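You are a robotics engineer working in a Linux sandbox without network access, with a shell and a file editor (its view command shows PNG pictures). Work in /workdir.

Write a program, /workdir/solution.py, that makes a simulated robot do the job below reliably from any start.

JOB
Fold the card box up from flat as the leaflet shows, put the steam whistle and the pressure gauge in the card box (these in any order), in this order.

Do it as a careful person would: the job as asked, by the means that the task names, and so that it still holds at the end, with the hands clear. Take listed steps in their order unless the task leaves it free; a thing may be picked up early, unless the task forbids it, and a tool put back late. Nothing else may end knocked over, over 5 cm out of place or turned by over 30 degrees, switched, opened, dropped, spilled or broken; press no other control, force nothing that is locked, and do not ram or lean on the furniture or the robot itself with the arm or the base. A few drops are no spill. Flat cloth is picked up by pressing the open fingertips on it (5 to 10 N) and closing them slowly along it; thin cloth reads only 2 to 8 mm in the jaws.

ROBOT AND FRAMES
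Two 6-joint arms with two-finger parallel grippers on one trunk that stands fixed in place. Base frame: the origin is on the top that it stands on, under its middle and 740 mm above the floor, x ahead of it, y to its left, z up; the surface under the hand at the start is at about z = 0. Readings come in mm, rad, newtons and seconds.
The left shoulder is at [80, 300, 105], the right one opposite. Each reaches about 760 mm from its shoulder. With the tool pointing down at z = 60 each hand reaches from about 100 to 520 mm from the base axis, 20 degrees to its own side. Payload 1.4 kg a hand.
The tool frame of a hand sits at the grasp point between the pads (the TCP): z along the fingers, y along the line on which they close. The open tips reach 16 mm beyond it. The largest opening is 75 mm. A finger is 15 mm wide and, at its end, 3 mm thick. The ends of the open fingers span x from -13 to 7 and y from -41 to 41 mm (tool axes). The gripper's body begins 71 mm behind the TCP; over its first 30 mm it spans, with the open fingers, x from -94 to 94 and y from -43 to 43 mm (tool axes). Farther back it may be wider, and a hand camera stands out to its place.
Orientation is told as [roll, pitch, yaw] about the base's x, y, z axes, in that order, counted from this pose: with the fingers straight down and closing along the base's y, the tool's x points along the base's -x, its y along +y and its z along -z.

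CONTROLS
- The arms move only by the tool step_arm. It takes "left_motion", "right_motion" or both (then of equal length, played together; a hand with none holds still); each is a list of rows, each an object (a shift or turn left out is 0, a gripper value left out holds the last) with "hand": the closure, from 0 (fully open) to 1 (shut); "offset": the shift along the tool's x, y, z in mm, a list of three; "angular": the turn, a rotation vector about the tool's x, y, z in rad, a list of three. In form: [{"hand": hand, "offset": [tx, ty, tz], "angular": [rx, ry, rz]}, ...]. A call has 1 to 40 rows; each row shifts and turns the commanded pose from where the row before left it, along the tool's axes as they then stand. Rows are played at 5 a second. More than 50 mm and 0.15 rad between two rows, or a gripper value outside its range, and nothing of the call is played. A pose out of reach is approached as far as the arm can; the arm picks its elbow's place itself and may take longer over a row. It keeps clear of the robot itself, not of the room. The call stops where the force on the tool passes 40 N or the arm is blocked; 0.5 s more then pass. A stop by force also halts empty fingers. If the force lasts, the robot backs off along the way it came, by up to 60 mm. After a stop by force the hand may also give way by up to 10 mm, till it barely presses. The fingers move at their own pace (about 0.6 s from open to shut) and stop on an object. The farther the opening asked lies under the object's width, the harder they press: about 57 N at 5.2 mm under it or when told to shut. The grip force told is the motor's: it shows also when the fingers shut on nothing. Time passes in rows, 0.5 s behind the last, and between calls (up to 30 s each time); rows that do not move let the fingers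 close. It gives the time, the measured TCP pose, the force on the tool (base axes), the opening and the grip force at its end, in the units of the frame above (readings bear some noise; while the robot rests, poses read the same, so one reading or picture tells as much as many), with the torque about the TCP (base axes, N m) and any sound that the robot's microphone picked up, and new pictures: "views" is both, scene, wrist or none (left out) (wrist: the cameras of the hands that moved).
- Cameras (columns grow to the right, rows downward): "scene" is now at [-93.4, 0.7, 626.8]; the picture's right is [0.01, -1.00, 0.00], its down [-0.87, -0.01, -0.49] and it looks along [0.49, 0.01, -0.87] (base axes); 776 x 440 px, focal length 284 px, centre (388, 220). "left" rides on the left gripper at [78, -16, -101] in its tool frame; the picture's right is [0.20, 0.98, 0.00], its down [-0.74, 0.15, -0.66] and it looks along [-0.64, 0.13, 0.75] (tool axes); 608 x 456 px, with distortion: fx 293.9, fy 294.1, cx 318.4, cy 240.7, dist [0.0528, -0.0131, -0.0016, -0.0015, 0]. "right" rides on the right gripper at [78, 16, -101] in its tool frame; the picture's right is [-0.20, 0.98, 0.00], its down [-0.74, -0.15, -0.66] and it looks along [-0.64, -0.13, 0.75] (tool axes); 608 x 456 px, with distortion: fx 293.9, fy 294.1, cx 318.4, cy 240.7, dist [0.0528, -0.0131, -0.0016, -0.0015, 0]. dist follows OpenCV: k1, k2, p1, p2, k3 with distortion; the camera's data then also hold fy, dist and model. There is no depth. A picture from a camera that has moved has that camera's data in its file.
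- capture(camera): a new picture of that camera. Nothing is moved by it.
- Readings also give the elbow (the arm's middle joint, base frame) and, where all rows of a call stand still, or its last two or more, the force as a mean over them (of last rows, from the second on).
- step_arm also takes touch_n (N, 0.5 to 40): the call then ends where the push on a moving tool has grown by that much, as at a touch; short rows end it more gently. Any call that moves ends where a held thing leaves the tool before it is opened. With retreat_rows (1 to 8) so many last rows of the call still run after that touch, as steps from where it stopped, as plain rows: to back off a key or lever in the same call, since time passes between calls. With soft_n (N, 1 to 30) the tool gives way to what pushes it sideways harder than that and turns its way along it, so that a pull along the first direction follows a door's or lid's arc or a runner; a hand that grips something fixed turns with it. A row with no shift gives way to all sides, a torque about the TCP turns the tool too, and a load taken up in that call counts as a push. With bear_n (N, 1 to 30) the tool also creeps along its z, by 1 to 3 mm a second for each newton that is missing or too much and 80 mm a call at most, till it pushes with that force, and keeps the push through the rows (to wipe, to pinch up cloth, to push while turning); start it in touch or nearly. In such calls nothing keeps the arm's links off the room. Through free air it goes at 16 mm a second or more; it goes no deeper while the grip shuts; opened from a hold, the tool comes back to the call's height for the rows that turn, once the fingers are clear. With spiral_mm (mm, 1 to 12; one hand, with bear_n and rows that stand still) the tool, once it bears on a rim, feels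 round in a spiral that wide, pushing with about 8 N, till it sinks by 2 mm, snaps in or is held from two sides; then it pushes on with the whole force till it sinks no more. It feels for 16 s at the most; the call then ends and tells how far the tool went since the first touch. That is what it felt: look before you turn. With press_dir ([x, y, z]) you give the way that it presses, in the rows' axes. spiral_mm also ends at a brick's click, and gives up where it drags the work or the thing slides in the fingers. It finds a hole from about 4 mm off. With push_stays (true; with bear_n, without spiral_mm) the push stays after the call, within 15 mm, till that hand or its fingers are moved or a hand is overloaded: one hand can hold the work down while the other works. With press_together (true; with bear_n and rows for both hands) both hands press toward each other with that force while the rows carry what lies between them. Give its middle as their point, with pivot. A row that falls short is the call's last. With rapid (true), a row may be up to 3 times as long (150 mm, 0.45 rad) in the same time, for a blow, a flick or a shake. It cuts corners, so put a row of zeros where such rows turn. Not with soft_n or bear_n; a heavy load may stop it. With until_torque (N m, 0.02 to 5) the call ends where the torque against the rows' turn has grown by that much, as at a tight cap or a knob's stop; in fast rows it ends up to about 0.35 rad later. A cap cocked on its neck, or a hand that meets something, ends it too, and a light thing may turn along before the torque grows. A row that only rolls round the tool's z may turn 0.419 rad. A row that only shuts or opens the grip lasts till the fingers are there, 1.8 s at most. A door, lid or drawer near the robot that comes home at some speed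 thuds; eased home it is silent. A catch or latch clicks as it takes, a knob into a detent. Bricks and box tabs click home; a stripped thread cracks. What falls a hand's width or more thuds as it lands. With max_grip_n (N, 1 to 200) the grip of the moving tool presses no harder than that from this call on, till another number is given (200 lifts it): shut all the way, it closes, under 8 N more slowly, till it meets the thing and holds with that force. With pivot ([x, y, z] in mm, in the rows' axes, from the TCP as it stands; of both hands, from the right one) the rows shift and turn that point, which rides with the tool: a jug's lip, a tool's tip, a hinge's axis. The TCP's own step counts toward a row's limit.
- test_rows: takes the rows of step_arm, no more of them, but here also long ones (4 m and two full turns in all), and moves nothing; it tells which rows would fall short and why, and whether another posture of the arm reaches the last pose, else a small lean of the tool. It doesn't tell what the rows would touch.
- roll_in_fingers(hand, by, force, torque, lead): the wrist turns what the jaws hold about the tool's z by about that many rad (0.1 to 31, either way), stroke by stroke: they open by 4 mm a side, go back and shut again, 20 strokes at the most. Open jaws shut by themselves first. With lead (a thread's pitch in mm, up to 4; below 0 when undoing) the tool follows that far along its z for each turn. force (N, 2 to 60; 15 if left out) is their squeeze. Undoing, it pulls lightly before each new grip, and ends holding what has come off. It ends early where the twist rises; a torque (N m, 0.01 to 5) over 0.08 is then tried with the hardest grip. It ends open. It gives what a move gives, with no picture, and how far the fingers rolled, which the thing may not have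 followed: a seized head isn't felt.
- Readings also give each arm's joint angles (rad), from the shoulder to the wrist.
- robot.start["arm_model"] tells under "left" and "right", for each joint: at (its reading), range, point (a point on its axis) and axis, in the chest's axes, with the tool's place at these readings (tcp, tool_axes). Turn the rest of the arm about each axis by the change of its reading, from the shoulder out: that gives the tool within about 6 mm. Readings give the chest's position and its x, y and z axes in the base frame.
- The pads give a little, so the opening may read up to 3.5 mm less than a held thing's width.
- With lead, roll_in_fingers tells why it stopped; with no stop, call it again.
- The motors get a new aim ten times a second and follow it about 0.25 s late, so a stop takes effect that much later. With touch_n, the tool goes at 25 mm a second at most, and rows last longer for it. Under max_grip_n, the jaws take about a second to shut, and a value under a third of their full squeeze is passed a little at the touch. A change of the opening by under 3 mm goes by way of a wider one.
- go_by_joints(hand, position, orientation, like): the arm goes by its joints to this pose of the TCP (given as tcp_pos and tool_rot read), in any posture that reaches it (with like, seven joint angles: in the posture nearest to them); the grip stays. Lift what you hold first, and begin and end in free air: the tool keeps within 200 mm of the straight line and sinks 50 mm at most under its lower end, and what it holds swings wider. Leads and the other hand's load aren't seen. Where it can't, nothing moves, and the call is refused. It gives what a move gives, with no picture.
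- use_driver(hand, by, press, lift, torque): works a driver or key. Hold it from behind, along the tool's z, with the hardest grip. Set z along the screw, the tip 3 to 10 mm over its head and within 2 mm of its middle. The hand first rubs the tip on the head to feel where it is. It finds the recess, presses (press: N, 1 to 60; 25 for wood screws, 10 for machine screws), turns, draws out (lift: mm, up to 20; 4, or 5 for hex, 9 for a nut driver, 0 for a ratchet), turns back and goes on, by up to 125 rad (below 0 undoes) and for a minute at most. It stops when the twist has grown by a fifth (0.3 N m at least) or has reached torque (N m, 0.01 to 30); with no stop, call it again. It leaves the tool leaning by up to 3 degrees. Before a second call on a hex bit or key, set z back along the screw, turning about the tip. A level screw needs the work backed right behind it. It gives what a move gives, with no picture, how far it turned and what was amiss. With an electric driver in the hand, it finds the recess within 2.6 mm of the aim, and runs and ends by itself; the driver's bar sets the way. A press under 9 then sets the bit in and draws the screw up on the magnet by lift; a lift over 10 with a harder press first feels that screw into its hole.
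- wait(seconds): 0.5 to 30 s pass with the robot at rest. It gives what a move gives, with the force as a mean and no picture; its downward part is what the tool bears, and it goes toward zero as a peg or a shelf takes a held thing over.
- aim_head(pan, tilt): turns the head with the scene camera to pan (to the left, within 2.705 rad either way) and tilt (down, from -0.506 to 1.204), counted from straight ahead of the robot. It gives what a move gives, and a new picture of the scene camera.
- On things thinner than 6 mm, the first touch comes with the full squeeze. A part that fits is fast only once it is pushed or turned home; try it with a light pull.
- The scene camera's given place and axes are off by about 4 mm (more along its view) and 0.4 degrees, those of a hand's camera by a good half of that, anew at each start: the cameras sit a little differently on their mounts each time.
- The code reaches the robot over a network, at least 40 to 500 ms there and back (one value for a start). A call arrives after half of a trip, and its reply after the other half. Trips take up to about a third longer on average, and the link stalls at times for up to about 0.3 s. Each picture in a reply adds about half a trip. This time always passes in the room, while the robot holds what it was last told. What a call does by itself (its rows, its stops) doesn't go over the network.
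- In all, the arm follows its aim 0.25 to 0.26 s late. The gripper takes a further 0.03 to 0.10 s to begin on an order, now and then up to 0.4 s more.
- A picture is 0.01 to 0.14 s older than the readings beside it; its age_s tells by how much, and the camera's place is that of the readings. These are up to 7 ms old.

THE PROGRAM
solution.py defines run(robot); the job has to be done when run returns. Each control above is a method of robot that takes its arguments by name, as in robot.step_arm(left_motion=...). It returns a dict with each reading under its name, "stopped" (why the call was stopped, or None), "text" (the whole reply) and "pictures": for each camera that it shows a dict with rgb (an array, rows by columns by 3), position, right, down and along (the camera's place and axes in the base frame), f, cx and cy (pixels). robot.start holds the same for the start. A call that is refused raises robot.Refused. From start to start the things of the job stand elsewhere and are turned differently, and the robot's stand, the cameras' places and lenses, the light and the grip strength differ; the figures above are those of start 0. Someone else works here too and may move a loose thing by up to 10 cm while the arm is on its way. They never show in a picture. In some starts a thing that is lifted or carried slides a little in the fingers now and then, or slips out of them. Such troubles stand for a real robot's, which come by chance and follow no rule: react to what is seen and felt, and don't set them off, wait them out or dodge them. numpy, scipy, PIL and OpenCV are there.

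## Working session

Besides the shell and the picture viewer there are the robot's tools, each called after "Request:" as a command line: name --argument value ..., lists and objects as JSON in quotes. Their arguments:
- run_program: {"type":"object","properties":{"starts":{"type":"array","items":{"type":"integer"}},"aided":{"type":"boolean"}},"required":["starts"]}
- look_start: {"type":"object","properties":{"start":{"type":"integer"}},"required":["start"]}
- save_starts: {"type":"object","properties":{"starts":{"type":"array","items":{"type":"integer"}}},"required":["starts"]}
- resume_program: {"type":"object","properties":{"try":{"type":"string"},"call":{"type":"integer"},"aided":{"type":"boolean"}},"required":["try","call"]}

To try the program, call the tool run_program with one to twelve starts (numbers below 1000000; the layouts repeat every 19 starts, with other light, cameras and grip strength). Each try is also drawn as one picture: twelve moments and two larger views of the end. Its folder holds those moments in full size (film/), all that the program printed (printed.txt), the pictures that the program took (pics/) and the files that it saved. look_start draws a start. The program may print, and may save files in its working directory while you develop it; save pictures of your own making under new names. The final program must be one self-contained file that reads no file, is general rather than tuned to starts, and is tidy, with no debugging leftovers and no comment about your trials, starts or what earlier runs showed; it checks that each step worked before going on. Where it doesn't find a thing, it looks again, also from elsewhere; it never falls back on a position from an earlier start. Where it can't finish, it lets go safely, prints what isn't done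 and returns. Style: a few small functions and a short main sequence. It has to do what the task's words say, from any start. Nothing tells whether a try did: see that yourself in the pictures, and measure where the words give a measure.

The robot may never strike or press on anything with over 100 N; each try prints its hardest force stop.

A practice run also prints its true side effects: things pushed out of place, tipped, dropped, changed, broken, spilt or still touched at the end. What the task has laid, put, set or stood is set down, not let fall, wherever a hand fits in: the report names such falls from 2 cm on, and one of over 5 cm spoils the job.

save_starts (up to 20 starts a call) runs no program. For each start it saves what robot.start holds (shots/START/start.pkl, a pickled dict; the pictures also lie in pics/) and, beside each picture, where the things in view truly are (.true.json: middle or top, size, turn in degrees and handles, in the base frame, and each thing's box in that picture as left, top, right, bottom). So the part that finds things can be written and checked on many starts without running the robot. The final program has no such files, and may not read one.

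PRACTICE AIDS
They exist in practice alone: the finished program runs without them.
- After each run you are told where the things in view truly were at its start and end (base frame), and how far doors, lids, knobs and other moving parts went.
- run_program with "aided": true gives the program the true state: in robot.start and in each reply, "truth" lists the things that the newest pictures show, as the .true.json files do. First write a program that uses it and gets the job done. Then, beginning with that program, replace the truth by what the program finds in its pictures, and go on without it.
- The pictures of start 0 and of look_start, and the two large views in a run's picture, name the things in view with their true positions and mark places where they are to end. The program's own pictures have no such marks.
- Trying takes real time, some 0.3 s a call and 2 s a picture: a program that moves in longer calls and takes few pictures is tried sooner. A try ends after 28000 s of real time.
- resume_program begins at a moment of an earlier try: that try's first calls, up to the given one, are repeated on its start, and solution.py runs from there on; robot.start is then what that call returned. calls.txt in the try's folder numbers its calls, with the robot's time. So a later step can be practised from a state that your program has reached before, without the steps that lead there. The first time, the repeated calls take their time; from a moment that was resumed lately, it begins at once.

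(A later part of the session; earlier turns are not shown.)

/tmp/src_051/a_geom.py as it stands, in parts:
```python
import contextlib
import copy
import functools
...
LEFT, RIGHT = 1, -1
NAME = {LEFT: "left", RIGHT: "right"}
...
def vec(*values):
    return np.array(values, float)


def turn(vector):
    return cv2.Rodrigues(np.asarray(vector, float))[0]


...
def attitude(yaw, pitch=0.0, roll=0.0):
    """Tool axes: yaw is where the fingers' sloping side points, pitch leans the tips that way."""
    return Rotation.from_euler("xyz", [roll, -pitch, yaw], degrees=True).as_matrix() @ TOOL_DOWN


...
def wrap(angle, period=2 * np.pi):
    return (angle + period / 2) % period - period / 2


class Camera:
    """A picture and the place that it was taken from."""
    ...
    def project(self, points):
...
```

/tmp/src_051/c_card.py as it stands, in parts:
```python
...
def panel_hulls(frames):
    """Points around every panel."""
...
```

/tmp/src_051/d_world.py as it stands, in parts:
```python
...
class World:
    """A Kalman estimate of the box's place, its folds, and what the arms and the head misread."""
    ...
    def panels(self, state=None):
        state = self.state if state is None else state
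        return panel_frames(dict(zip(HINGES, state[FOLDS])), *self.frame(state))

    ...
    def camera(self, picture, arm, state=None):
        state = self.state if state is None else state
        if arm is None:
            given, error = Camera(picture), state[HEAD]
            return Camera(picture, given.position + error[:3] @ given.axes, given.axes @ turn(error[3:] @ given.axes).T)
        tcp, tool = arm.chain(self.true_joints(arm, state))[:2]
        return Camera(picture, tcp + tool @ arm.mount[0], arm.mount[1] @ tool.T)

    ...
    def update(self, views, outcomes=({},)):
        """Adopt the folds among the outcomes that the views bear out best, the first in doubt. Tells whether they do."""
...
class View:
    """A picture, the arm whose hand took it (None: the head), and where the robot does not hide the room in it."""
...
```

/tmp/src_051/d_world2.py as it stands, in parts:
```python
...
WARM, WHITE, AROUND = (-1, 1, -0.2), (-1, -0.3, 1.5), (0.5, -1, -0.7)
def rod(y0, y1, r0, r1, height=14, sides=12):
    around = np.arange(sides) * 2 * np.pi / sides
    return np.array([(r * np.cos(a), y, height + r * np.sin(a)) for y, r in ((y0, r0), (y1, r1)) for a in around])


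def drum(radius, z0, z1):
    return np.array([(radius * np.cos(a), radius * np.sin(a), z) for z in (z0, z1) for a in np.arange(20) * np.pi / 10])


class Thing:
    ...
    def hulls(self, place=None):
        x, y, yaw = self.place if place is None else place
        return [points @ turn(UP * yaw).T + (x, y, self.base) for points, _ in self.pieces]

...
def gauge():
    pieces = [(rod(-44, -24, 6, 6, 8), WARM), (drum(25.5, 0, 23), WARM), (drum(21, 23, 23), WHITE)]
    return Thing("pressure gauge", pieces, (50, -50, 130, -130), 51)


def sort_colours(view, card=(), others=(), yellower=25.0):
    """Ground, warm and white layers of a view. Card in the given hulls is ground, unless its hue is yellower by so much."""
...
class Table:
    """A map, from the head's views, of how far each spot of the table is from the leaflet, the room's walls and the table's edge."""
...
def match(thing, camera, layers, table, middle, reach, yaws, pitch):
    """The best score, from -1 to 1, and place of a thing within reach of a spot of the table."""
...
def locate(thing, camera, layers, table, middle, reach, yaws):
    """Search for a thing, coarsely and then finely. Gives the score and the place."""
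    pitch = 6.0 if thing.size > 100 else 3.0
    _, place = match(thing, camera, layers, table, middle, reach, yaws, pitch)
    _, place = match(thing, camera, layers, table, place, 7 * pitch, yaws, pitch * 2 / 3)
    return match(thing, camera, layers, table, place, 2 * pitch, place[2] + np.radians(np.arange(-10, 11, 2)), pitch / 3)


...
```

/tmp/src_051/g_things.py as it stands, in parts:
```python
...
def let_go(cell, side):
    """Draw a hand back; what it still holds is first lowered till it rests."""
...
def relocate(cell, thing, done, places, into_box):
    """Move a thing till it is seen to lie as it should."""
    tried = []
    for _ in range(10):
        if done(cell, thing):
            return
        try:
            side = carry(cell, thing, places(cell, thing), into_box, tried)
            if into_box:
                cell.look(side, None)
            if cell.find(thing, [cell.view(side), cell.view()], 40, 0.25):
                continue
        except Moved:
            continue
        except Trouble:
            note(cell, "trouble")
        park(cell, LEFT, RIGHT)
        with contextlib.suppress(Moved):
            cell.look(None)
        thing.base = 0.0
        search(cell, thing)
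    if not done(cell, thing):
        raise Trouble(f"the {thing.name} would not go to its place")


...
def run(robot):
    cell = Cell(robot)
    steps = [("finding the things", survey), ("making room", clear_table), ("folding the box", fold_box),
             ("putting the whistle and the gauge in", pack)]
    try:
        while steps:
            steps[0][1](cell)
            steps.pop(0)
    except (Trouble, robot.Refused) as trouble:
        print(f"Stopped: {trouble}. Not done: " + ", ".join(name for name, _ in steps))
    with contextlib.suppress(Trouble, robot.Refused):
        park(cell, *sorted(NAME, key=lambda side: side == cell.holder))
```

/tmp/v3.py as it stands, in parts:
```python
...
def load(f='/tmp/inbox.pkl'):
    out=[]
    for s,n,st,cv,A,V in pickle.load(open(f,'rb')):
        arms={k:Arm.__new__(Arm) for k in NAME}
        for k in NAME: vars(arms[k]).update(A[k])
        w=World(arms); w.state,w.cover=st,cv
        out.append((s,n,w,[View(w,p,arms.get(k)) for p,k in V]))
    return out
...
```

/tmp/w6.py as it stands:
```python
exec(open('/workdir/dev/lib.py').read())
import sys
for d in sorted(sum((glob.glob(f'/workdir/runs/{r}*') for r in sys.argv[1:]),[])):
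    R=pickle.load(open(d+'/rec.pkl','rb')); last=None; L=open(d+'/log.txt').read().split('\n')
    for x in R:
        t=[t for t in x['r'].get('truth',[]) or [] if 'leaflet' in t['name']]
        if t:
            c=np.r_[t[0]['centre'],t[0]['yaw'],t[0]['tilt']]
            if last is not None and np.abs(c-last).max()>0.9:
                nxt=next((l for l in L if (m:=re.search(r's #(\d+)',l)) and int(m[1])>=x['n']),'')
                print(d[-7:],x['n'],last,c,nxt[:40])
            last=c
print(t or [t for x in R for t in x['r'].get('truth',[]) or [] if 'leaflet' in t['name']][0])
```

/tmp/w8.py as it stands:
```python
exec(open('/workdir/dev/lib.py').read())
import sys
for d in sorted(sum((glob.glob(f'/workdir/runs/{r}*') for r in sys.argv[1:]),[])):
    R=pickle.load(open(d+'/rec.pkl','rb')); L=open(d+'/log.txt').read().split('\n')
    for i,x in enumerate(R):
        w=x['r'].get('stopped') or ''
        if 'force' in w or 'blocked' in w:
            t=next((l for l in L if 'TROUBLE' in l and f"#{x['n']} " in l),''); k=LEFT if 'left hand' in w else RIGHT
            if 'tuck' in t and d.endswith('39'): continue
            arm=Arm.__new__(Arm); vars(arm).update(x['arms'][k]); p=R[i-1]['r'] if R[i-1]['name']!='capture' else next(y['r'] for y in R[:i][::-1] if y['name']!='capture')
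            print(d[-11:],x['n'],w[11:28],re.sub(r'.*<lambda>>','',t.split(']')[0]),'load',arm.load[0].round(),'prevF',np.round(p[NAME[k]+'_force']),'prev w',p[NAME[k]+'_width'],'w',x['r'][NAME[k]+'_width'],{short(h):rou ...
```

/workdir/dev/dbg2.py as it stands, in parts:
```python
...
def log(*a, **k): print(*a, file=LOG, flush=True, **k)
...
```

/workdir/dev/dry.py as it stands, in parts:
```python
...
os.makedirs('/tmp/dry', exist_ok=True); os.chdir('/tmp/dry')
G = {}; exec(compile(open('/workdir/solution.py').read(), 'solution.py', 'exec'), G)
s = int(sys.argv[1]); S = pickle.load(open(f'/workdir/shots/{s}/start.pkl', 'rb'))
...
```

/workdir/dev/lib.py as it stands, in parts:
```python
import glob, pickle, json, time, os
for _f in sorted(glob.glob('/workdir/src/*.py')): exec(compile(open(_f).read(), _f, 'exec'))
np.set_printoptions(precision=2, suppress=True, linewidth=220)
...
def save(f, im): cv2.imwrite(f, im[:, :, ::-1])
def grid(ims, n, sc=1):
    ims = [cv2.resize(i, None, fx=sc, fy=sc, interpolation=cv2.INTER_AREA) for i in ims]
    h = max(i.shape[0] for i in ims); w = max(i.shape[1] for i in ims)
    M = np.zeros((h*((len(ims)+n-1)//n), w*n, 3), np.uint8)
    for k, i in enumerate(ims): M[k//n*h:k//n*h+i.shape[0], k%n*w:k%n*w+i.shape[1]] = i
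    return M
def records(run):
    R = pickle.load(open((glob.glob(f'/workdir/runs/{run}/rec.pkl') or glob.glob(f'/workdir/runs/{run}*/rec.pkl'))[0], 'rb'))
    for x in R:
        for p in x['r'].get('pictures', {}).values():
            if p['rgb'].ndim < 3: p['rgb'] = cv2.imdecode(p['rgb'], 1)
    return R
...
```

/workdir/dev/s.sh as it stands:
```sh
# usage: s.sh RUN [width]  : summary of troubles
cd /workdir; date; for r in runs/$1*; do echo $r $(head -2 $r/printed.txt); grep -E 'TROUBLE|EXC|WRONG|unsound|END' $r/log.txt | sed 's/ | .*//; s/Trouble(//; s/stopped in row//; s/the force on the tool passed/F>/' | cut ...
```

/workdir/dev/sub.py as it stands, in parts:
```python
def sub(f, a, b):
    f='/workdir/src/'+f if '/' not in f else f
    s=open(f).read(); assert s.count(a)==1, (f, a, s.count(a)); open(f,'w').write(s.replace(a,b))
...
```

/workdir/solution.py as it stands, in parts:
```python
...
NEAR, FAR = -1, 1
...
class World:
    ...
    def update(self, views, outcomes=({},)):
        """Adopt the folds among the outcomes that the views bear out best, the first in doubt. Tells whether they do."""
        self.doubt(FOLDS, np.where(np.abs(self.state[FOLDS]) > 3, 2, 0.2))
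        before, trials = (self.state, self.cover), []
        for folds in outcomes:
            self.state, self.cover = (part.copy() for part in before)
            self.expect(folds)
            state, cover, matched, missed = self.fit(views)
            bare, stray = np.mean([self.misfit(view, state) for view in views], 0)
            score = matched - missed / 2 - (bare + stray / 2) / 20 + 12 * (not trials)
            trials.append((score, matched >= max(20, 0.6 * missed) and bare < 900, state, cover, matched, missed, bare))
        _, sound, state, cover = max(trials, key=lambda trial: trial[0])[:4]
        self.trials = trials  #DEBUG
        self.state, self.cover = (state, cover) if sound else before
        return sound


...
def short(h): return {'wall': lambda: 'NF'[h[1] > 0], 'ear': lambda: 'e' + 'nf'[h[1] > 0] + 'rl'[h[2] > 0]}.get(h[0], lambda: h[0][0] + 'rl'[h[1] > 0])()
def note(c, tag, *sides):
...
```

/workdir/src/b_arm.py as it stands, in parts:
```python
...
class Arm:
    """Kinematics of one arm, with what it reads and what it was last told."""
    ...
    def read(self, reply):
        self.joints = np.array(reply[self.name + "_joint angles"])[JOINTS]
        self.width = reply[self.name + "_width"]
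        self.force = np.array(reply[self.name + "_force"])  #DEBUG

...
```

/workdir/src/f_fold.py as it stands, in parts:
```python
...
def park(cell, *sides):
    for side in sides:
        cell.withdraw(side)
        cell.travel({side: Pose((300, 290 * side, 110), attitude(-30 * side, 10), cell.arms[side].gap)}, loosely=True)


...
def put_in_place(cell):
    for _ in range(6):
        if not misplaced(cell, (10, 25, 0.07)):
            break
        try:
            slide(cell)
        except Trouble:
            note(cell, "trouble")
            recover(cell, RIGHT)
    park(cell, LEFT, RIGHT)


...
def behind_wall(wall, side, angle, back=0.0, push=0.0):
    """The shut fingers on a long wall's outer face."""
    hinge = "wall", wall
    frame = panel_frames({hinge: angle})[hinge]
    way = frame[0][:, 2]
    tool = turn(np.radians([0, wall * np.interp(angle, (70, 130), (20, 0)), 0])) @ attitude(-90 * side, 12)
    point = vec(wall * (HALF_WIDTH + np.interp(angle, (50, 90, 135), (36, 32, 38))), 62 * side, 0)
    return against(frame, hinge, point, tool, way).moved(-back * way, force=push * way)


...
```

```bash
cd /workdir; sh dev/s.sh 053 150 12; python3 /tmp/w8.py 053; python3 /tmp/w6.py 053; cat runs/053*/printed.txt | head; grep -c "free slid" runs/053*/log.txt | tr '\n' ' '
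```

```text
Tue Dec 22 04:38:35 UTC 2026
runs/053_start61
[TROUBLE ' 13 (right hand): F>  <lambda>>raise_wall>fork] 285s #195
[TROUBLE ' 3 (right hand): F> i <lambda>>raise_wall>fork] 362s #245
[TROUBLE ' 2 (right hand): F> i <lambda>>raise_wall>fork] 380s #259
[TROUBLE Moved() pick_up>come_above] 848s #506
[free END] 915s #545
runs/053_start69
[TROUBLE Moved() pick_up>come_above] 81s #38
[TROUBLE Moved() pick_up>come_above] 97s #44
[TROUBLE Moved() pick_up>come_above] 112s #49
[TROUBLE Moved() pick_up>come_above] 122s #53
[TROUBLE Moved() pick_up>come_above] 133s #57
[TROUBLE Moved() pick_up>come_above] 145s #61
[TROUBLE ' 4 (right hand): the held thing left the tool;  pick_up>move>play] 172s #72
[TROUBLE ' 4 (right hand): the held thing left the tool;  carry>pick_up>move] 178s #75
[TROUBLE ' 2 (right hand): F> i <lambda>>raise_wall>fork] 337s #184
[TROUBLE ' 13 (right hand): F>  <lambda>>close_end>tuck] 688s #383
[TROUBLE ' 12 (left hand): the held thing left the tool;  travel>move>play] 833s #462
[TROUBLE ' 12 (left hand): the held thing left the tool;  carry>travel>move] 837s #465
runs/053_start70
[TROUBLE ' 15 (right hand): the held thing left the tool; travel>move>play] 70s #51
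[TROUBLE ' 15 (right hand): the held thing left the tool; carry>travel>move] 76s #54
[TROUBLE ' 13 (right hand): F>  <lambda>>raise_wall>fork] 235s #148
[TROUBLE ' 13 (right hand): F>  <lambda>>raise_wall>fork] 276s #175
[free END] 923s #495
runs/053_start71
[free END] 793s #457
runs/053_start72
[free END] 851s #435
runs/053_start73
[free END] 743s #433
runs/053_start74
[TROUBLE ' 13 (right hand): F>  <lambda>>close_end>tuck] 662s #400
[free END] 806s #496
runs/053_start75
[TROUBLE ' 12 (right hand): F>  <lambda>>raise_wall>fork] 254s #178
[TROUBLE ' 13 (right hand): F>  <lambda>>raise_wall>fork] 291s #206
[free END] 819s #500
runs/053_start76
[free END] 708s #405
runs/053_start77
[free END] 809s #443
runs/053_start78
[TROUBLE Moved() pick_up>come_above] 901s #462
[free END] 982s #519
runs/053_start79
[free END] 758s #450
053_start61 195 row 13 (right han raise_wall>fork load [  0.   0. -12.] prevF [-0.  1.  0.] prev w 69.7 w 49.5 {'N': 8, 'F': 71} ['s', 's', 's', 'c']
053_start61 245 row 3 (right hand raise_wall>fork load [  0.   0. -18.] prevF [-1.  1. 16.] prev w 52.5 w 46.1 {'N': 24, 'F': 70} ['s', 's', 's', 's']
053_start61 259 row 2 (right hand raise_wall>fork load [  0.   0. -18.] prevF [-2.  0. 12.] prev w 48.2 w 42.2 {'N': 25, 'F': 70} ['s', 's', 's', 's']
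053_start69 184 row 2 (right hand raise_wall>fork load [  0.   0. -18.] prevF [ 0. -1. 10.] prev w 44.2 w 38.3 {'F': 33} ['s', 's', 's', 's']
053_start69 383 row 13 (right han close_end>tuck load [  0.   0. -21.] prevF [ 2. -2. 26.] prev w 0.1 w 0.1 {'N': 89, 'F': 90} ['s', 's', 's', 's']
053_start70 148 row 13 (right han raise_wall>fork load [  0.   0. -12.] prevF [0. 1. 1.] prev w 69.4 w 51.7 {'F': 72} ['s', 's', 's', 'c']
053_start70 175 row 13 (right han raise_wall>fork load [  0.   0. -12.] prevF [ 0. -1. -2.] prev w 69.7 w 50.2 {'N': 9, 'F': 71} ['s', 's', 's', 'c']
053_start74 400 row 13 (right han close_end>tuck load [ -1. -12. -12.] prevF [ 2. -4.  0.] prev w 10.3 w 17.8 {'N': 90, 'F': 90} ['s', 's', 's', 's']
053_start75 178 row 12 (right han raise_wall>fork load [  0.   0. -12.] prevF [ 1. -0. -2.] prev w 70.0 w 53.2 {'F': 70} ['s', 's', 's', 'c']
053_start75 206 row 13 (right han raise_wall>fork load [  0.   0. -12.] prevF [ 0. -1. -2.] prev w 68.0 w 51.1 {'N': 14, 'F': 70} ['s', 's', 's', 'c']
start72 183 [488. -70. 133. -92.   0.] [505. -67. 133. -94.   0.] [laid] 342s #187 | r (22,-65,11) e(-7,-5
[{'name': 'box leaflet', 'centre': [590.0, 96.0, 133.0], 'size': [420.0, 193.0, 265.0], 'yaw': -87.0, 'tilt': 0, 'foot_top_z': [0.0, 265.0]}]
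runs/053_start61/log.txt:6 runs/053_start69/log.txt:2 runs/053_start70/log.txt:2 runs/053_start71/log.txt:2 runs/053_start72/log.txt:2 runs/053_start73/log.txt:2 runs/053_start74/log.txt:2 runs/053_start75/log.txt:2 runs/053_start76/log.txt:3 runs/053_start77/log.txt:3 runs/053_start78/log.txt:3 runs/053_start79/log.txt:2 
```

```bash
cd /workdir; head -48 runs/053_start69/log.txt | cut -c1-150 | sed 's/box=[^ ]* //; s/W=[^ ]* //'; tail -22 runs/053_start69/log.txt | cut -c1-60; cat /tmp/w7.py; python3 /tmp/w7.py 053_start72 178 187
```

```text
[find_box 0.94 [ 3.14e+02 -4.80e+01  1.70e-01]] 7s #8 |  G=471,-187,12,-78,0
[find istle [0.84, 0.59, 0.09, 0.85] [345. 212.] 46] 7s #8 |  G=471,-187,12,-78,0
[find gauge [0.72, 0.11, 0.06, 0.73] [ 476. -181.] 80] 7s #8 |  G=471,-187,12,-78,0
[free surveyed 262] 7s #8 |  G=471,-187,12,-78,0 ERR 
[plan 11 left h-90 p15 g75 [320.  340.    1.6]] 7s #8 |  G=471,-187,12,-78,0
[find istle [0.8] [342. 220.] 38] 33s #11 |  G=471,-187,12,-78,0
[find istle [0.9] [352. 215.] 38] 36s #13 |  G=471,-187,12,-78,0
[find istle [0.9] [352. 215.] 38] 39s #15 |  G=471,-187,12,-78,0
[felt 6.7 at 6] 47s #20 | l (76,250,-2) e(-1,-2,13) F(-0,3,14) w=75 |  G=471,-187,12,-78,0
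[gripped] 51s #21 | l (78,249,4) e(-0,-3,2) F(-0,0,-0) w=27 |  G=471,-187,12,-78,0
[carried] 56s #23 | l (61,383,39) e(-6,-1,-5) F(0,-1,-3) w=27 |  G=471,-187,12,-78,0
[felt 1.3 at 6] 65s #31 | l (65,382,3) e(-2,-1,7) F(-2,0,11) w=27 |  G=471,-187,12,-78,0
[set down] 70s #33 | l (67,381,74) e(0,-3,2) F(-0,-1,-1) w=75 |  G=471,-187,12,-78,0
[find istle [0.79, 0.75] [307. 339.] 90] 70s #35 |  G=471,-187,12,-78,0
[plan 36 right h-130 p0 g75 [ 320.  -340.     2.4]] 70s #35 |  G=471,-187,12,-78,0
[find gauge [0.88] [ 474. -185.] 286] 81s #38 |  G=471,-187,12,-78,0
[TROUBLE Moved() pick_up>come_above] 81s #38 |  G=471,-187,12,-78,0
[plan 30 right h130 p28 g75 [ 320.  -340.     3.9]] 84s #39 |  G=471,-187,12,-78,0
[find gauge [0.74] [ 468. -195.] 281] 94s #42 |  G=471,-187,12,-78,0
[find gauge [0.86] [ 479. -183.] 152] 97s #44 |  G=471,-187,12,-78,0
[TROUBLE Moved() pick_up>come_above] 97s #44 |  G=471,-187,12,-78,0
[plan 33 right h-50 p28 g75 [ 320.  -340.     0.8]] 103s #46 |  G=471,-187,12,-78,0
[find gauge [0.77] [ 477. -176.] 198] 112s #49 |  G=471,-187,12,-78,0
[TROUBLE Moved() pick_up>come_above] 112s #49 |  G=471,-187,12,-78,0
[plan 38 right h-130 p28 g75 [ 320.  -340.     2.4]] 115s #50 |  G=471,-187,12,-78,0
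[find gauge [0.82] [ 473. -188.] 164] 122s #53 |  G=471,-187,12,-78,0
[TROUBLE Moved() pick_up>come_above] 122s #53 |  G=471,-187,12,-78,0
[plan 64 right h-130 p28 g75 [ 320.  -340.     2.4]] 126s #54 |  G=471,-187,12,-78,0
[find gauge [0.81] [ 472. -190.] 118] 133s #57 |  G=471,-187,12,-78,0
[TROUBLE Moved() pick_up>come_above] 133s #57 |  G=471,-187,12,-78,0
[plan 36 right h-50 p28 g75 [ 320.  -340.     0.8]] 137s #58 |  G=471,-187,12,-78,0
[find gauge [0.85] [ 478. -182.] 278] 145s #61 |  G=471,-187,12,-78,0
[TROUBLE Moved() pick_up>come_above] 145s #61 |  G=471,-187,12,-78,0
[plan 41 right h50 p15 g75 [ 320.  -340.     5.5]] 148s #62 |  G=471,-187,12,-78,0
[find gauge [0.87] [ 475. -190.] 286] 158s #65 |  G=471,-187,12,-78,0
[find gauge [0.86] [ 477. -189.] 289] 161s #67 |  G=471,-187,12,-78,0
[felt 2.7 at 6] 167s #70 | r (135,-165,-0) e(1,0,9) F(1,1,6) w=75 |  G=471,-187,12,-78,0
[gripped] 170s #71 | r (135,-165,2) e(1,0,-0) F(-0,-1,-1) w=51 |  G=470,-189,12,-79,0
[STOP stopped in row 4 (right hand): the held thing left the tool; the comma] 172s #72 | r (135,-165,27) e(1,0,-0) F(-1,-0,0) w=9 |  box=315,-48,2,-81
[TROUBLE Trouble('stopped in row 4 (right hand): the held thing left the tool;  pick_up>move>play] 172s #72 |  
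[TROUBLE Trouble('stopped in row 4 (right hand): the held thing left the tool;  carry>pick_up>move] 178s #75 |  W=311,339,14,-83,0
[find gauge [0.79] [ 486. -184.] 282] 184s #80 |  G=467,-185,12,-79,0
[plan 49 right h130 p28 g75 [ 320.  -340.     3.9]] 184s #80 |  G=467,-185,12,-79,0
[find gauge [0.76] [ 466. -191.] 282] 194s #83 |  G=467,-185,12,-79,0
[find gauge [0.85] [ 477. -182.] 281] 197s #85 |  G=467,-185,12,-79,0
[felt 7.0 at 6] 203s #88 | r (138,-150,-2) e(2,1,13) F(-0,-3,10) w=75 |  G=467,-185,12,-79,0
[gripped] 207s #89 | r (142,-150,5) e(3,2,3) F(-1,-0,-0) w=50 |  G=466,-184,12,-79,0
[carried] 212s #91 | r (-45,-286,42) e(-3,2,-2) F(1,1,-1) w=50 |  G=304,-333,50,-133,2
[plan 43 left h-90 p15 g75 [ 2.36e+02 -2.00e-01  1.00e-01]] 
[find istle [0.86] [321. 284.] 76] 850s #473 | N=89 F=90 enl
[find istle [0.9] [320. 284.] 256] 853s #475 | N=89 F=90 enl
[felt 3.4 at 6] 860s #479 | l (76,277,0) e(-0,-1,9) F(-2,-0,
[gripped] 864s #480 | l (77,276,4) e(1,-3,2) F(0,-0,0) w=27 
[carried] 870s #482 | l (-27,-2,65) e(-1,2,-7) F(-1,2,-2) w=
[felt 4.5 at 6] 882s #494 | l (-27,-4,10) e(-1,0,11) F(-1,-0
[set down] 887s #496 | l (-25,-4,80) e(1,-0,1) F(-1,-0,-2) w
[find istle [0.76, 0.41] [236.  -2.] 3] 887s #500 | N=89 F=9
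MARK packed 500 887s
[find gauge [0.62] [ 337. -350.] 224] 887s #501 | N=89 F=90 
[plan 37 right h130 p28 g75 [286.7   3.3   3.6]] 887s #504 |
[find gauge [0.83] [ 338. -351.] 228] 902s #507 | N=89 F=90 
[find gauge [0.84] [ 332. -349.] 229] 905s #509 | N=89 F=90 
[felt 2.5 at 6] 912s #512 | r (61,-355,2) e(1,-0,8) F(-4,3,1
[gripped] 915s #513 | r (60,-355,2) e(1,-0,0) F(-1,-0,0) w=5
[carried] 921s #515 | r (32,-3,69) e(-0,-0,-3) F(-0,-1,-2) w
[felt 4.1 at 6] 932s #526 | r (32,-2,9) e(0,1,10) F(-1,-0,7)
[set down] 937s #528 | r (31,-3,78) e(-1,0,-0) F(-1,0,-1) w=
[find gauge [0.71, 0.12] [287.   4.] 208] 937s #532 | N=89 F
MARK packed 532 937s
[free END] 946s #535 | N=89 F=90 enr=90 ol=89 tl=92 il=87 or
exec(open('/workdir/dev/lib.py').read())
import sys
R=pickle.load(open(f'/workdir/runs/{sys.argv[1]}/rec.pkl','rb'))
for x in R[int(sys.argv[2])-1:int(sys.argv[3])]:
    s=f"{x['n']} {x['name'][:7]} "
    if 'left_joint angles' in x['r']:
        for k in NAME:
            arm=Arm.__new__(Arm); vars(arm).update(x['arms'][k]); j=np.array(x['r'][NAME[k]+'_joint angles'])[JOINTS]+x['state'][SLACK[k]]; tip,tool=arm.tip(j)
            s+=f" | {tip.round()} h{heading_of(tool):.0f} elb {arm.chain(j)[2][3].round()} w{x['r'][NAME[k]+'_width']:.0f}"
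    t=[t for t in x['r'].get('truth',[]) or [] if 'leaflet' in t['name']]
    print(s,t[0]['centre'] if t else '')
178 step_ar  | [240.  75.  82.] h2 elb [232. 153. 328.] w0 | [ 299. -291.  108.] h30 elb [ 298. -285.  368.] w0 
179 capture  
180 step_ar  | [230.  59.  -2.] h2 elb [231. 134. 245.] w0 | [ 299. -291.  108.] h30 elb [ 298. -285.  368.] w0 
181 step_ar  | [230.  59.  -2.] h2 elb [231. 134. 245.] w0 | [353. -59.  58.] h88 elb [424. -46. 309.] w0 [488.0, -70.0, 133.0]
182 capture  [488.0, -70.0, 133.0]
183 step_ar  | [230.  59.  -3.] h2 elb [231. 134. 245.] w0 | [361. -52.  21.] h89 elb [423. -44. 273.] w0 [505.0, -67.0, 133.0]
184 step_ar  | [230.  59.  -3.] h2 elb [231. 134. 245.] w0 | [290. -62.  27.] h92 elb [282. -64. 288.] w0 
185 step_ar  | [229.  59.  -2.] h2 elb [231. 134. 245.] w0 | [280. -62.  23.] h93 elb [272. -64. 284.] w0 
186 step_ar  | [229.  59.  -2.] h2 elb [231. 134. 245.] w0 | [276. -63.  19.] h92 elb [271. -63. 280.] w0 
187 step_ar  | [229.  59.  -2.] h2 elb [231. 134. 245.] w0 | [272. -65.  11.] h92 elb [271. -61. 272.] w0 
```

```bash
cd /workdir; cat > /tmp/x4.py <<'E'
import sys; sys.path.insert(0,'/workdir/dev')
from lib import *
R=records(sys.argv[1]); ims=[]
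for n in map(int,sys.argv[2:]):
    x=R[n-1]; arms={k: Arm.__new__(Arm) for k in NAME}
    for k in NAME: vars(arms[k]).update(x['arms'][k])
    w=World(arms); w.state,w.cover=x['state'].copy(),x['cover'].copy()
    (k,p),=x['r']['pictures'].items(); v=View(w,p,{'left':arms[LEFT],'right':arms[RIGHT]}.get(k))
    L=sort_colours(v,panel_hulls(w.panels()),[],4.5)
    c=v.camera.project(vec(*x['things'][1][0][:2],10)).round().astype(int); c=np.clip(c,(110,110),np.array(p['rgb'].shape[1::-1])-110)
    crop=lambda a:a[c[1]-110:c[1]+110,c[0]-110:c[0]+110]
    ims+= [crop(p['rgb']), crop((L[...,[1,0,2]]*255).astype(np.uint8))]
save('/tmp/o.png',grid(ims,4,1.4))
E
python3 /tmp/x4.py 053_start69 38 44 49 53 57 61
```

```text
(no output)
```

View /tmp/o.png

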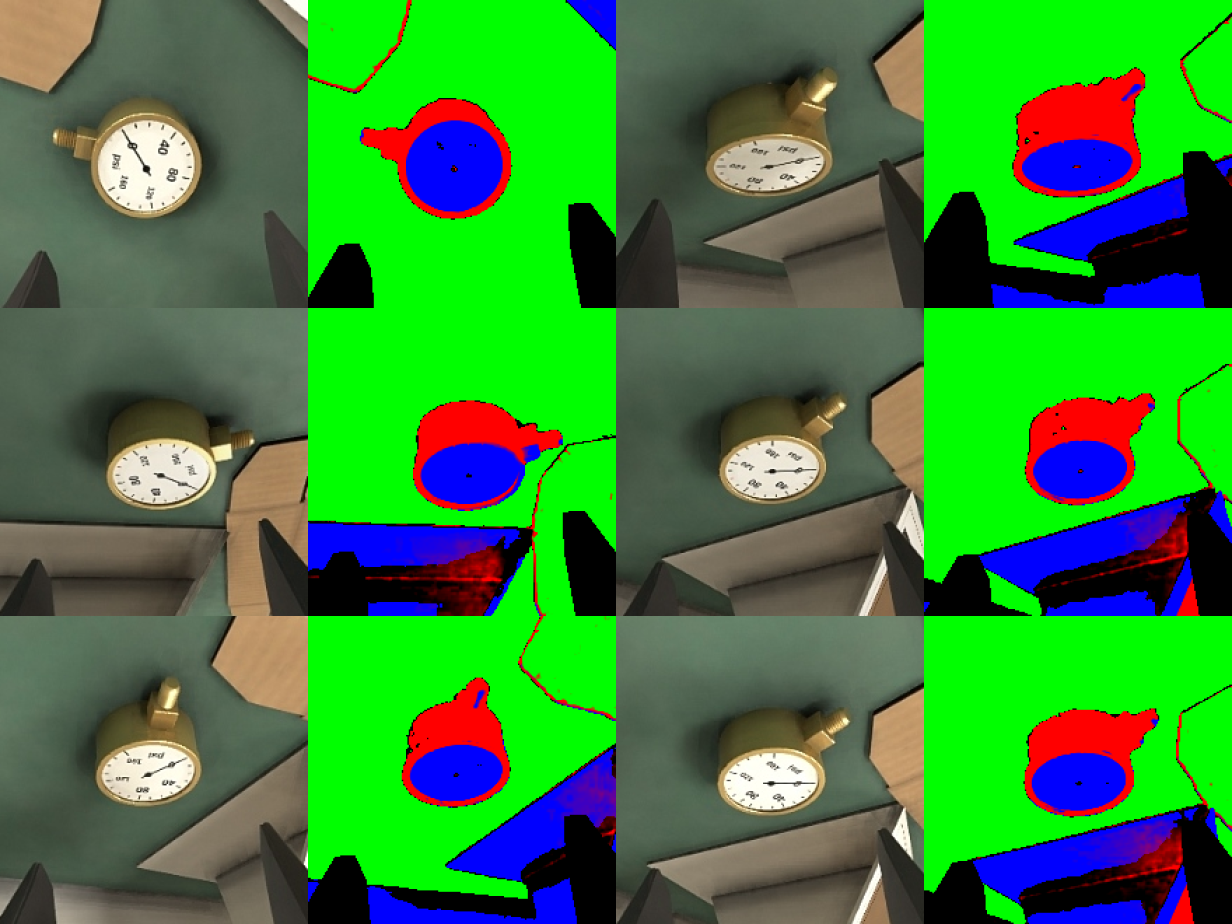

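```bash
cd /workdir; cat > /tmp/g1.py <<'E'
import sys, re; sys.path.insert(0,'/workdir/dev')
from lib import *
S=[]
for d in sorted(sum((glob.glob(f'/workdir/runs/{r}_start*') for r in ('049','051','053')), [])):
    R=pickle.load(open(d+'/rec.pkl','rb'))
    for m in re.finditer(r'find gauge \[([^\]]*)\][^\n]*?#(\d+)[^\n]*G=(-?\d+),(-?\d+),(-?\d+),(-?\d+)', open(d+'/log.txt').read()):
        if ',' in m[1] or int(m[5])>13: continue
        x=R[int(m[2])-1]
        if x['name']!='capture': continue
        arms={k: Arm.__new__(Arm) for k in NAME}
        for k in NAME: vars(arms[k]).update(x['arms'][k])
        w=World(arms); w.state,w.cover=x['state'].copy(),x['cover'].copy()
        (k,p),=x['r']['pictures'].items(); p['rgb']=cv2.imdecode(p['rgb'],1); v=View(w,p,{'left':arms[LEFT],'right':arms[RIGHT]}.get(k))
        L=sort_colours(v,panel_hulls(w.panels()),[],4.5)
        S.append((d[-11:],x['n'],k,v.camera,L.astype(np.float16),x['things'][1],[int(m[i]) for i in (3,4,6)]))
pickle.dump([(a,b,c,vars(cam),L,t,tr) for a,b,c,cam,L,t,tr in S],open('/tmp/gauges.pkl','wb')); print(len(S))
E
python3 /tmp/g1.py; cat > /tmp/g2.py <<'E'
import sys; sys.path.insert(0,'/workdir/dev')
from lib import *
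import multiprocessing as mp
S=pickle.load(open('/tmp/gauges.pkl','rb'))
def one(a):
    i,pieces=a; d,n,k,cv,L,(pl,base),tr=S[i]; cam=Camera.__new__(Camera); vars(cam).update(cv)
    t=gauge(); t.pieces=pieces; t.base=base
    sc,p=locate(t,cam,L.astype(np.float32),Table(),vec(*tr[:2]),40,np.radians(np.arange(0,360,10)))
    return sc,wrap(np.degrees(p[2])-tr[2],360),k=='scene'
def test(name,pieces):
    with mp.Pool() as P: r=np.array(P.map(one,[(i,pieces) for i in range(len(S))]))
    h=r[r[:,2]==0]; s=r[r[:,2]==1]
    print(name,'hand',len(h),'score %.2f'%h[:,0].mean(),'bad',(abs(h[:,1])>20).sum(),'med %.1f'%np.median(abs(h[:,1])),'| head',len(s),'score %.2f'%s[:,0].mean(),'bad',(abs(s[:,1])>20).sum()); return r
if __name__=='__main__':
    D=[(drum(25.5,0,23),WARM),(drum(21,23,23),WHITE)]
    for h in (8,11,14):
        for L,r in ((44,6),(46,6),(44,7)):
            test((h,L,r),[(rod(-L,-24,r,r,h),WARM)]+D)
E
nproc; time python3 /tmp/g2.py
```

```text
2Traceback (most recent call last):
  File "/tmp/g1.py", line 13, in <module>
    (k,p),=x['r']['pictures'].items(); p['rgb']=cv2.imdecode(p['rgb'],1); v=View(w,p,{'left':arms[LEFT],'right':arms[RIGHT]}.get(k))
                                                ~~~~~~~~~~~~^^^^^^^^^^^^
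cv2.error: OpenCV(4.12.0) /io/opencv/modules/imgcodecs/src/loadsave.cpp:1268: error: (-215:Assertion failed) buf.checkVector(1, CV_8U) > 0 in function 'imdecode_'

Traceback (most recent call last):
  File "/tmp/g2.py", line 4, in <module>
    S=pickle.load(open('/tmp/gauges.pkl','rb'))
                  ~~~~^^^^^^^^^^^^^^^^^^^^^^^^
FileNotFoundError: [Errno 2] No such file or directory: '/tmp/gauges.pkl'

real	0m0.745s
user	0m0.734s
sys	0m0.073s
```

```bash
cd /workdir; sed -i "s/p\['rgb'\]=cv2.imdecode(p\['rgb'\],1);/p=dict(p,rgb=cv2.imdecode(p['rgb'],1));/" /tmp/g1.py; python3 /tmp/g1.py; time python3 /tmp/g2.py
```

```text
146
(8, 44, 6) hand 108 score 0.84 bad 23 med 3.0 | head 38 score 0.58 bad 8
(8, 46, 6) hand 108 score 0.83 bad 24 med 3.0 | head 38 score 0.57 bad 8
(8, 44, 7) hand 108 score 0.83 bad 23 med 3.0 | head 38 score 0.57 bad 8
(11, 44, 6) hand 108 score 0.83 bad 10 med 2.0 | head 38 score 0.57 bad 8
(11, 46, 6) hand 108 score 0.82 bad 11 med 2.0 | head 38 score 0.57 bad 10
(11, 44, 7) hand 108 score 0.82 bad 8 med 2.0 | head 38 score 0.57 bad 10
(14, 44, 6) hand 108 score 0.83 bad 6 med 3.0 | head 38 score 0.57 bad 10
(14, 46, 6) hand 108 score 0.82 bad 7 med 4.0 | head 38 score 0.57 bad 10
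(14, 44, 7) hand 108 score 0.82 bad 7 med 4.0 | head 38 score 0.57 bad 10
real	7m21.499s
user	12m57.055s
sys	0m2.689s
```

```bash
cd /workdir; cat > /tmp/g3.py <<'E'
exec(open('/tmp/g2.py').read().split("if __name__")[0])
HALO=0
def stencil(thing, place, eye, pitch):
    shadows = [(eye + (hull - eye) * ((thing.base - eye[2]) / (hull[:, 2:] - eye[2])))[:, :2] - place[:2]
               for hull in thing.hulls(place)]
    near, band = (int(round(max(2, width / pitch))) for width in (5, 18))
    origin = band + 1 - np.floor(np.concatenate(shadows).min(0) / pitch).astype(int)
    size = np.ceil(np.concatenate(shadows).max(0) / pitch).astype(int) + origin + band + 2
    weights, body = np.zeros((*size[::-1], 3), np.float32), np.zeros(size[::-1], np.uint8)
    for shadow, (_, colour) in zip(shadows, thing.pieces):
        outline = cv2.convexHull(np.round((shadow / pitch + origin) * 16).astype(np.int32))
        cv2.fillConvexPoly(weights, outline, colour, shift=4)
        cv2.fillConvexPoly(body, outline, 1, shift=4)
    for width, colour in ((band, (0, -HALO, 0)), (near, AROUND)):
        weights[cv2.dilate(body, np.ones((2 * width + 1,) * 2, np.uint8)) > body] = colour
    return weights / weights.max(-1).sum(), origin
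D=[(drum(25.5,0,23),WARM),(drum(21,23,23),WHITE)]
for HALO in (0,0.5,1):
    r=test(HALO,[(rod(-44,-24,6.5,6.5,12),WARM)]+D)
    print([(S[i][0],S[i][1],S[i][2][0],round(r[i,0],2),int(r[i,1])) for i in np.flatnonzero(abs(r[:,1])>20)], np.sort(r[:,0])[:12].round(2))
E
time python3 /tmp/g3.py 2>&1 | sed 's/np.float64//g'
```

```text
0 hand 108 score 0.83 bad 6 med 2.0 | head 38 score 0.57 bad 10
[('049_start45', 473, 's', (0.27), 57), ('049_start45', 473, 's', (0.27), 57), ('049_start48', 411, 's', (0.06), 124), ('049_start48', 411, 's', (0.06), 124), ('051_start59', 377, 's', (0.42), 56), ('051_start59', 377, 's', (0.42), 56), ('051_start60', 567, 'r', (0.76), -50), ('051_start60', 569, 'r', (0.8), -50), ('051_start65', 420, 'r', (0.79), -32), ('051_start67', 461, 's', (0.4), -34), ('051_start67', 461, 's', (0.4), -34), ('051_start68', 444, 'l', (0.81), 37), ('051_start68', 446, 'l', (0.82), 59), ('053_start61', 506, 'r', (0.68), 162), ('053_start78', 434, 's', (0.3), 80), ('053_start78', 434, 's', (0.3), 80)] [0.06 0.06 0.19 0.19 0.27 0.27 0.3  0.3  0.36 0.4  0.4  0.42]
0.5 hand 108 score 0.83 bad 6 med 2.0 | head 38 score 0.57 bad 10
[('049_start45', 473, 's', (0.27), 57), ('049_start45', 473, 's', (0.27), 57), ('049_start48', 411, 's', (0.06), 124), ('049_start48', 411, 's', (0.06), 124), ('051_start59', 377, 's', (0.42), 56), ('051_start59', 377, 's', (0.42), 56), ('051_start60', 567, 'r', (0.76), -50), ('051_start60', 569, 'r', (0.8), -50), ('051_start65', 420, 'r', (0.79), -32), ('051_start67', 461, 's', (0.4), -34), ('051_start67', 461, 's', (0.4), -34), ('051_start68', 444, 'l', (0.81), 37), ('051_start68', 446, 'l', (0.82), 59), ('053_start61', 506, 'r', (0.68), 162), ('053_start78', 434, 's', (0.3), 80), ('053_start78', 434, 's', (0.3), 80)] [0.06 0.06 0.19 0.19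 0.27 0.27 0.3  0.3  0.36 0.4  0.4  0.42]
1 hand 108 score 0.83 bad 6 med 2.0 | head 38 score 0.57 bad 10
[('049_start45', 473, 's', (0.27), 57), ('049_start45', 473, 's', (0.27), 57), ('049_start48', 411, 's', (0.06), 124), ('049_start48', 411, 's', (0.06), 124), ('051_start59', 377, 's', (0.42), 56), ('051_start59', 377, 's', (0.42), 56), ('051_start60', 567, 'r', (0.76), -50), ('051_start60', 569, 'r', (0.8), -50), ('051_start65', 420, 'r', (0.79), -32), ('051_start67', 461, 's', (0.4), -34), ('051_start67', 461, 's', (0.4), -34), ('051_start68', 444, 'l', (0.81), 37), ('051_start68', 446, 'l', (0.82), 59), ('053_start61', 506, 'r', (0.68), 162), ('053_start78', 434, 's', (0.3), 80), ('053_start78', 434, 's', (0.3), 80)] [0.06 0.06 0.19 0.19 0.27 0.27 0.3  0.3  0.36 0.4  0.4  0.42]
real	2m50.728s
user	4m41.304s
sys	0m4.077s
```

```bash
cd /workdir; sed -i 's/^for HALO in (0,0.5,1):/import lib; lib.stencil=stencil\nfor HALO in (0.5,1):/' /tmp/g3.py; time python3 /tmp/g3.py 2>&1 | sed 's/np.float64//g'; python3 /tmp/x4.py 051_start60 567 569; cp /tmp/o.png /tmp/o1.png;  python3 /tmp/x4.py 051_start68 444 446; cp /tmp/o.png /tmp/o2.png; python3 /tmp/x4.py 053_start61 506; python3 -c "
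import cv2,numpy as np
a=[cv2.imread(f'/tmp/o{i}.png') for i in ('1','2','')]; cv2.imwrite('/tmp/o.png',np.vstack(a))"
```

```text
0.5 hand 108 score 0.83 bad 5 med 2.0 | head 38 score 0.57 bad 10
[('049_start45', 473, 's', (0.27), 57), ('049_start45', 473, 's', (0.27), 57), ('049_start48', 411, 's', (0.06), 124), ('049_start48', 411, 's', (0.06), 124), ('051_start59', 377, 's', (0.42), 56), ('051_start59', 377, 's', (0.42), 56), ('051_start60', 567, 'r', (0.76), -50), ('051_start60', 569, 'r', (0.8), -50), ('051_start67', 461, 's', (0.4), -34), ('051_start67', 461, 's', (0.4), -34), ('051_start68', 444, 'l', (0.81), 37), ('051_start68', 446, 'l', (0.82), 59), ('053_start61', 506, 'r', (0.68), 162), ('053_start78', 434, 's', (0.3), 80), ('053_start78', 434, 's', (0.3), 80)] [0.06 0.06 0.19 0.19 0.27 0.27 0.3  0.3  0.36 0.4  0.4  0.42]
1 hand 108 score 0.83 bad 5 med 2.0 | head 38 score 0.57 bad 10
[('049_start45', 473, 's', (0.27), 57), ('049_start45', 473, 's', (0.27), 57), ('049_start48', 411, 's', (0.06), 124), ('049_start48', 411, 's', (0.06), 124), ('051_start59', 377, 's', (0.42), 56), ('051_start59', 377, 's', (0.42), 56), ('051_start60', 567, 'r', (0.76), -50), ('051_start60', 569, 'r', (0.8), -50), ('051_start67', 461, 's', (0.4), -34), ('051_start67', 461, 's', (0.4), -34), ('051_start68', 444, 'l', (0.81), 37), ('051_start68', 446, 'l', (0.82), 59), ('053_start61', 506, 'r', (0.68), 162), ('053_start78', 434, 's', (0.3), 80), ('053_start78', 434, 's', (0.3), 80)] [0.06 0.06 0.19 0.19 0.27 0.27 0.3  0.3  0.36 0.4  0.4  0.42]
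real	2m11.538s
user	3m39.373s
sys	0m1.891s
```

View /tmp/o.png

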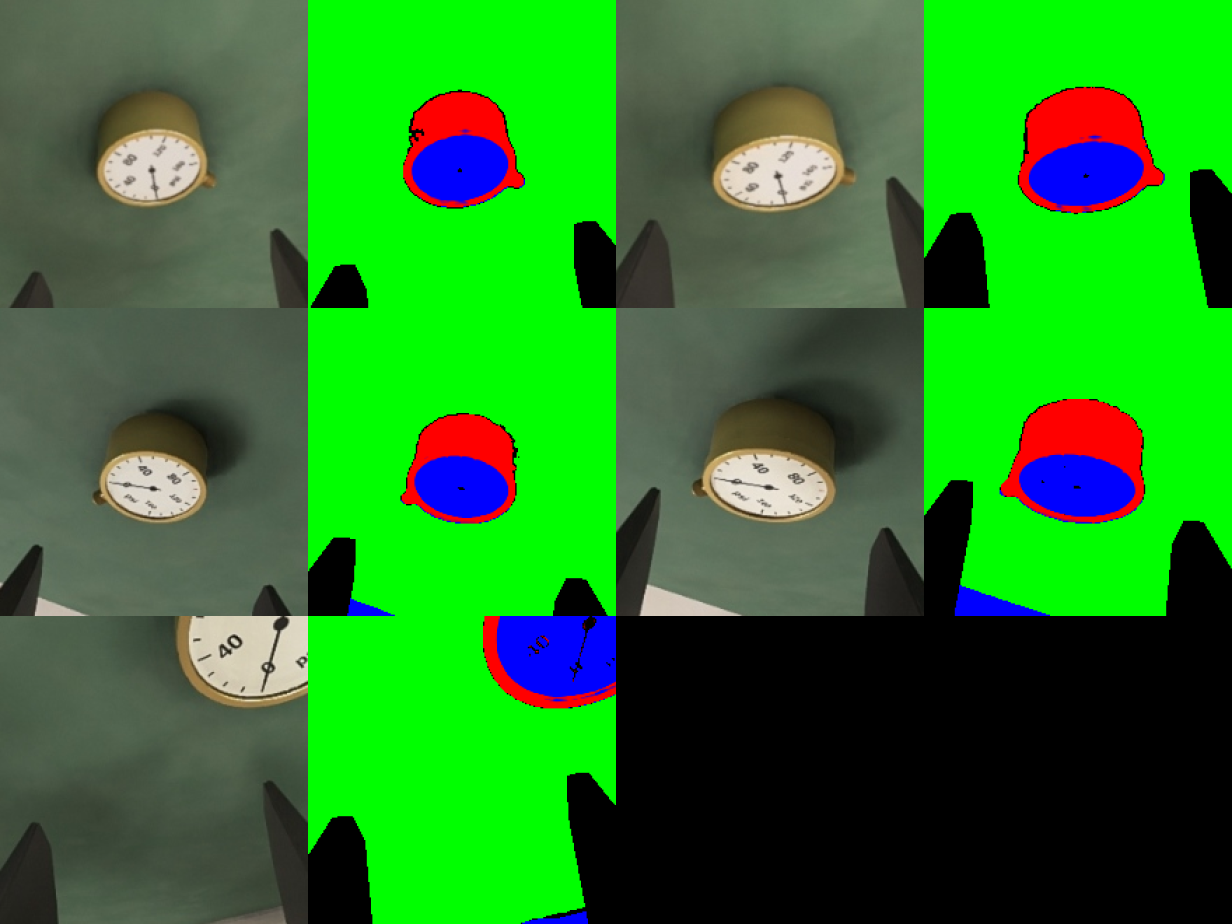

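```bash
cd /workdir; python3 - <<'E'
import sys; sys.path.insert(0,'dev')
from sub import *
sub('d_world2.py','rod(-44, -24, 6, 6, 8)','rod(-44, -24, 6.5, 6.5, 12)')
sub('f_fold.py','''    tool = turn(np.radians([0, wall * np.interp(angle, (70, 130), (20, 0)), 0])) @ attitude(-90 * side, 12)
''','''    lean = np.interp(angle, (70, 130), (9 if wall == FAR else -20, 0))
    tool = turn(np.radians([0, lean, 0])) @ attitude(-90 * side, 12)
''')
sub('g_things.py','for _ in range(10):\n        if done','for _ in range(14):\n        if done')
sub('g_things.py','''        except Trouble:
            note(cell, "trouble")
        park(cell, LEFT, RIGHT)
''','''        except Trouble:
            note(cell, "trouble")
            pass
        park(cell, LEFT, RIGHT)
''')
sub('g_things.py','''    with contextlib.suppress(Trouble, robot.Refused):
        park(''','''    with contextlib.suppress(Trouble, robot.Refused):
        if cell.carrier:
            let_go(cell, cell.carrier)
        park(''')
sub('a_geom.py','import contextlib\n','''"""Fold a roll-end card box up from flat, then put the steam whistle and the pressure gauge in it.

The blank is followed by fitting its edges in the cameras' pictures, which also shows what the arms misread.
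Things that lie in the way are set aside, and the blank is slid to where both arms reach its creases. Then the long
walls are stood up, the ears folded in, and each end is rolled over its ears till the tabs click into the floor.
Every stroke is checked by sight or feel, and repeated where it fell short.
"""
import contextlib
''')
E
cat > dev/final.py <<'E'
import glob, re
lines = ''.join(open(f).read() for f in sorted(glob.glob('/workdir/src/*.py'))).split('\n')
text = '\n'.join(l for l in lines if not re.match(r'\s*(note|mark)\(', l) and '#DEBUG' not in l)
assert text.count(', state, cover, matched, missed, bare))') == 1
text = text.replace(', state, cover, matched, missed, bare))', ', state, cover))').replace('key=lambda trial: trial[0])[:4]', 'key=lambda trial: trial[0])')
text = re.sub(r'\n{4,}', '\n\n\n', text).rstrip('\n') + '\n'
open('/workdir/solution.py', 'w').write(text)
E
python3 dev/final.py; python3 -m py_compile solution.py; python3 -m pyflakes solution.py; python3 -m pycodestyle --max-line-length=140 solution.py 2>&1 | head -30; wc solution.py; awk 'length>135{print NR": "length}' solution.py | tr '\n' ' '; grep -n "note\|mark\|DEBUG\|truth" solution.py
python3 - <<'E'
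import ast,re,collections
s=open('/workdir/solution.py').read(); t=ast.parse(s)
names=collections.Counter(re.findall(r'[A-Za-z_]\w*',s))
for n in ast.walk(t):
    if isinstance(n,(ast.FunctionDef,ast.ClassDef)) and names[n.name]<2: print('unused',n.name)
    if isinstance(n,ast.FunctionDef):
        used={x.id for x in ast.walk(n) if isinstance(x,ast.Name) and isinstance(x.ctx,ast.Load)}
        for a in [a.arg for a in n.args.args]+[x.id for x in ast.walk(n) if isinstance(x,ast.Name) and isinstance(x.ctx,ast.Store)]:
            if a not in used and a not in('_','self'): print('unused in',n.name,a)
        if n.end_lineno-n.lineno>28: print('long',n.name,n.end_lineno-n.lineno)
for n in t.body:
    if isinstance(n,ast.Assign):
        for x in ast.walk(n.targets[0]):
            if isinstance(x,ast.Name) and names[x.id]<2: print('unused const',x.id)
for a in set(re.findall(r'self\.(\w+)',s)):
    if len(re.findall(r'\.'+a+r'\b',s))<2 and 'def '+a not in s: print('attr',a)
E
```

```text
python3.13: No module named pycodestyle
 1707 10812 86379 solution.py
953: 139 1109: 137 1111: 138 1220: 139 1286: 143 1297: 141 1322: 141 1658: 136 1664: 144 long describe 30
long slide 43
long fork 37
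unused run
unused on_plane
long edges_in_view 34
attr LOW
python3.13: No module named pyflakes
```

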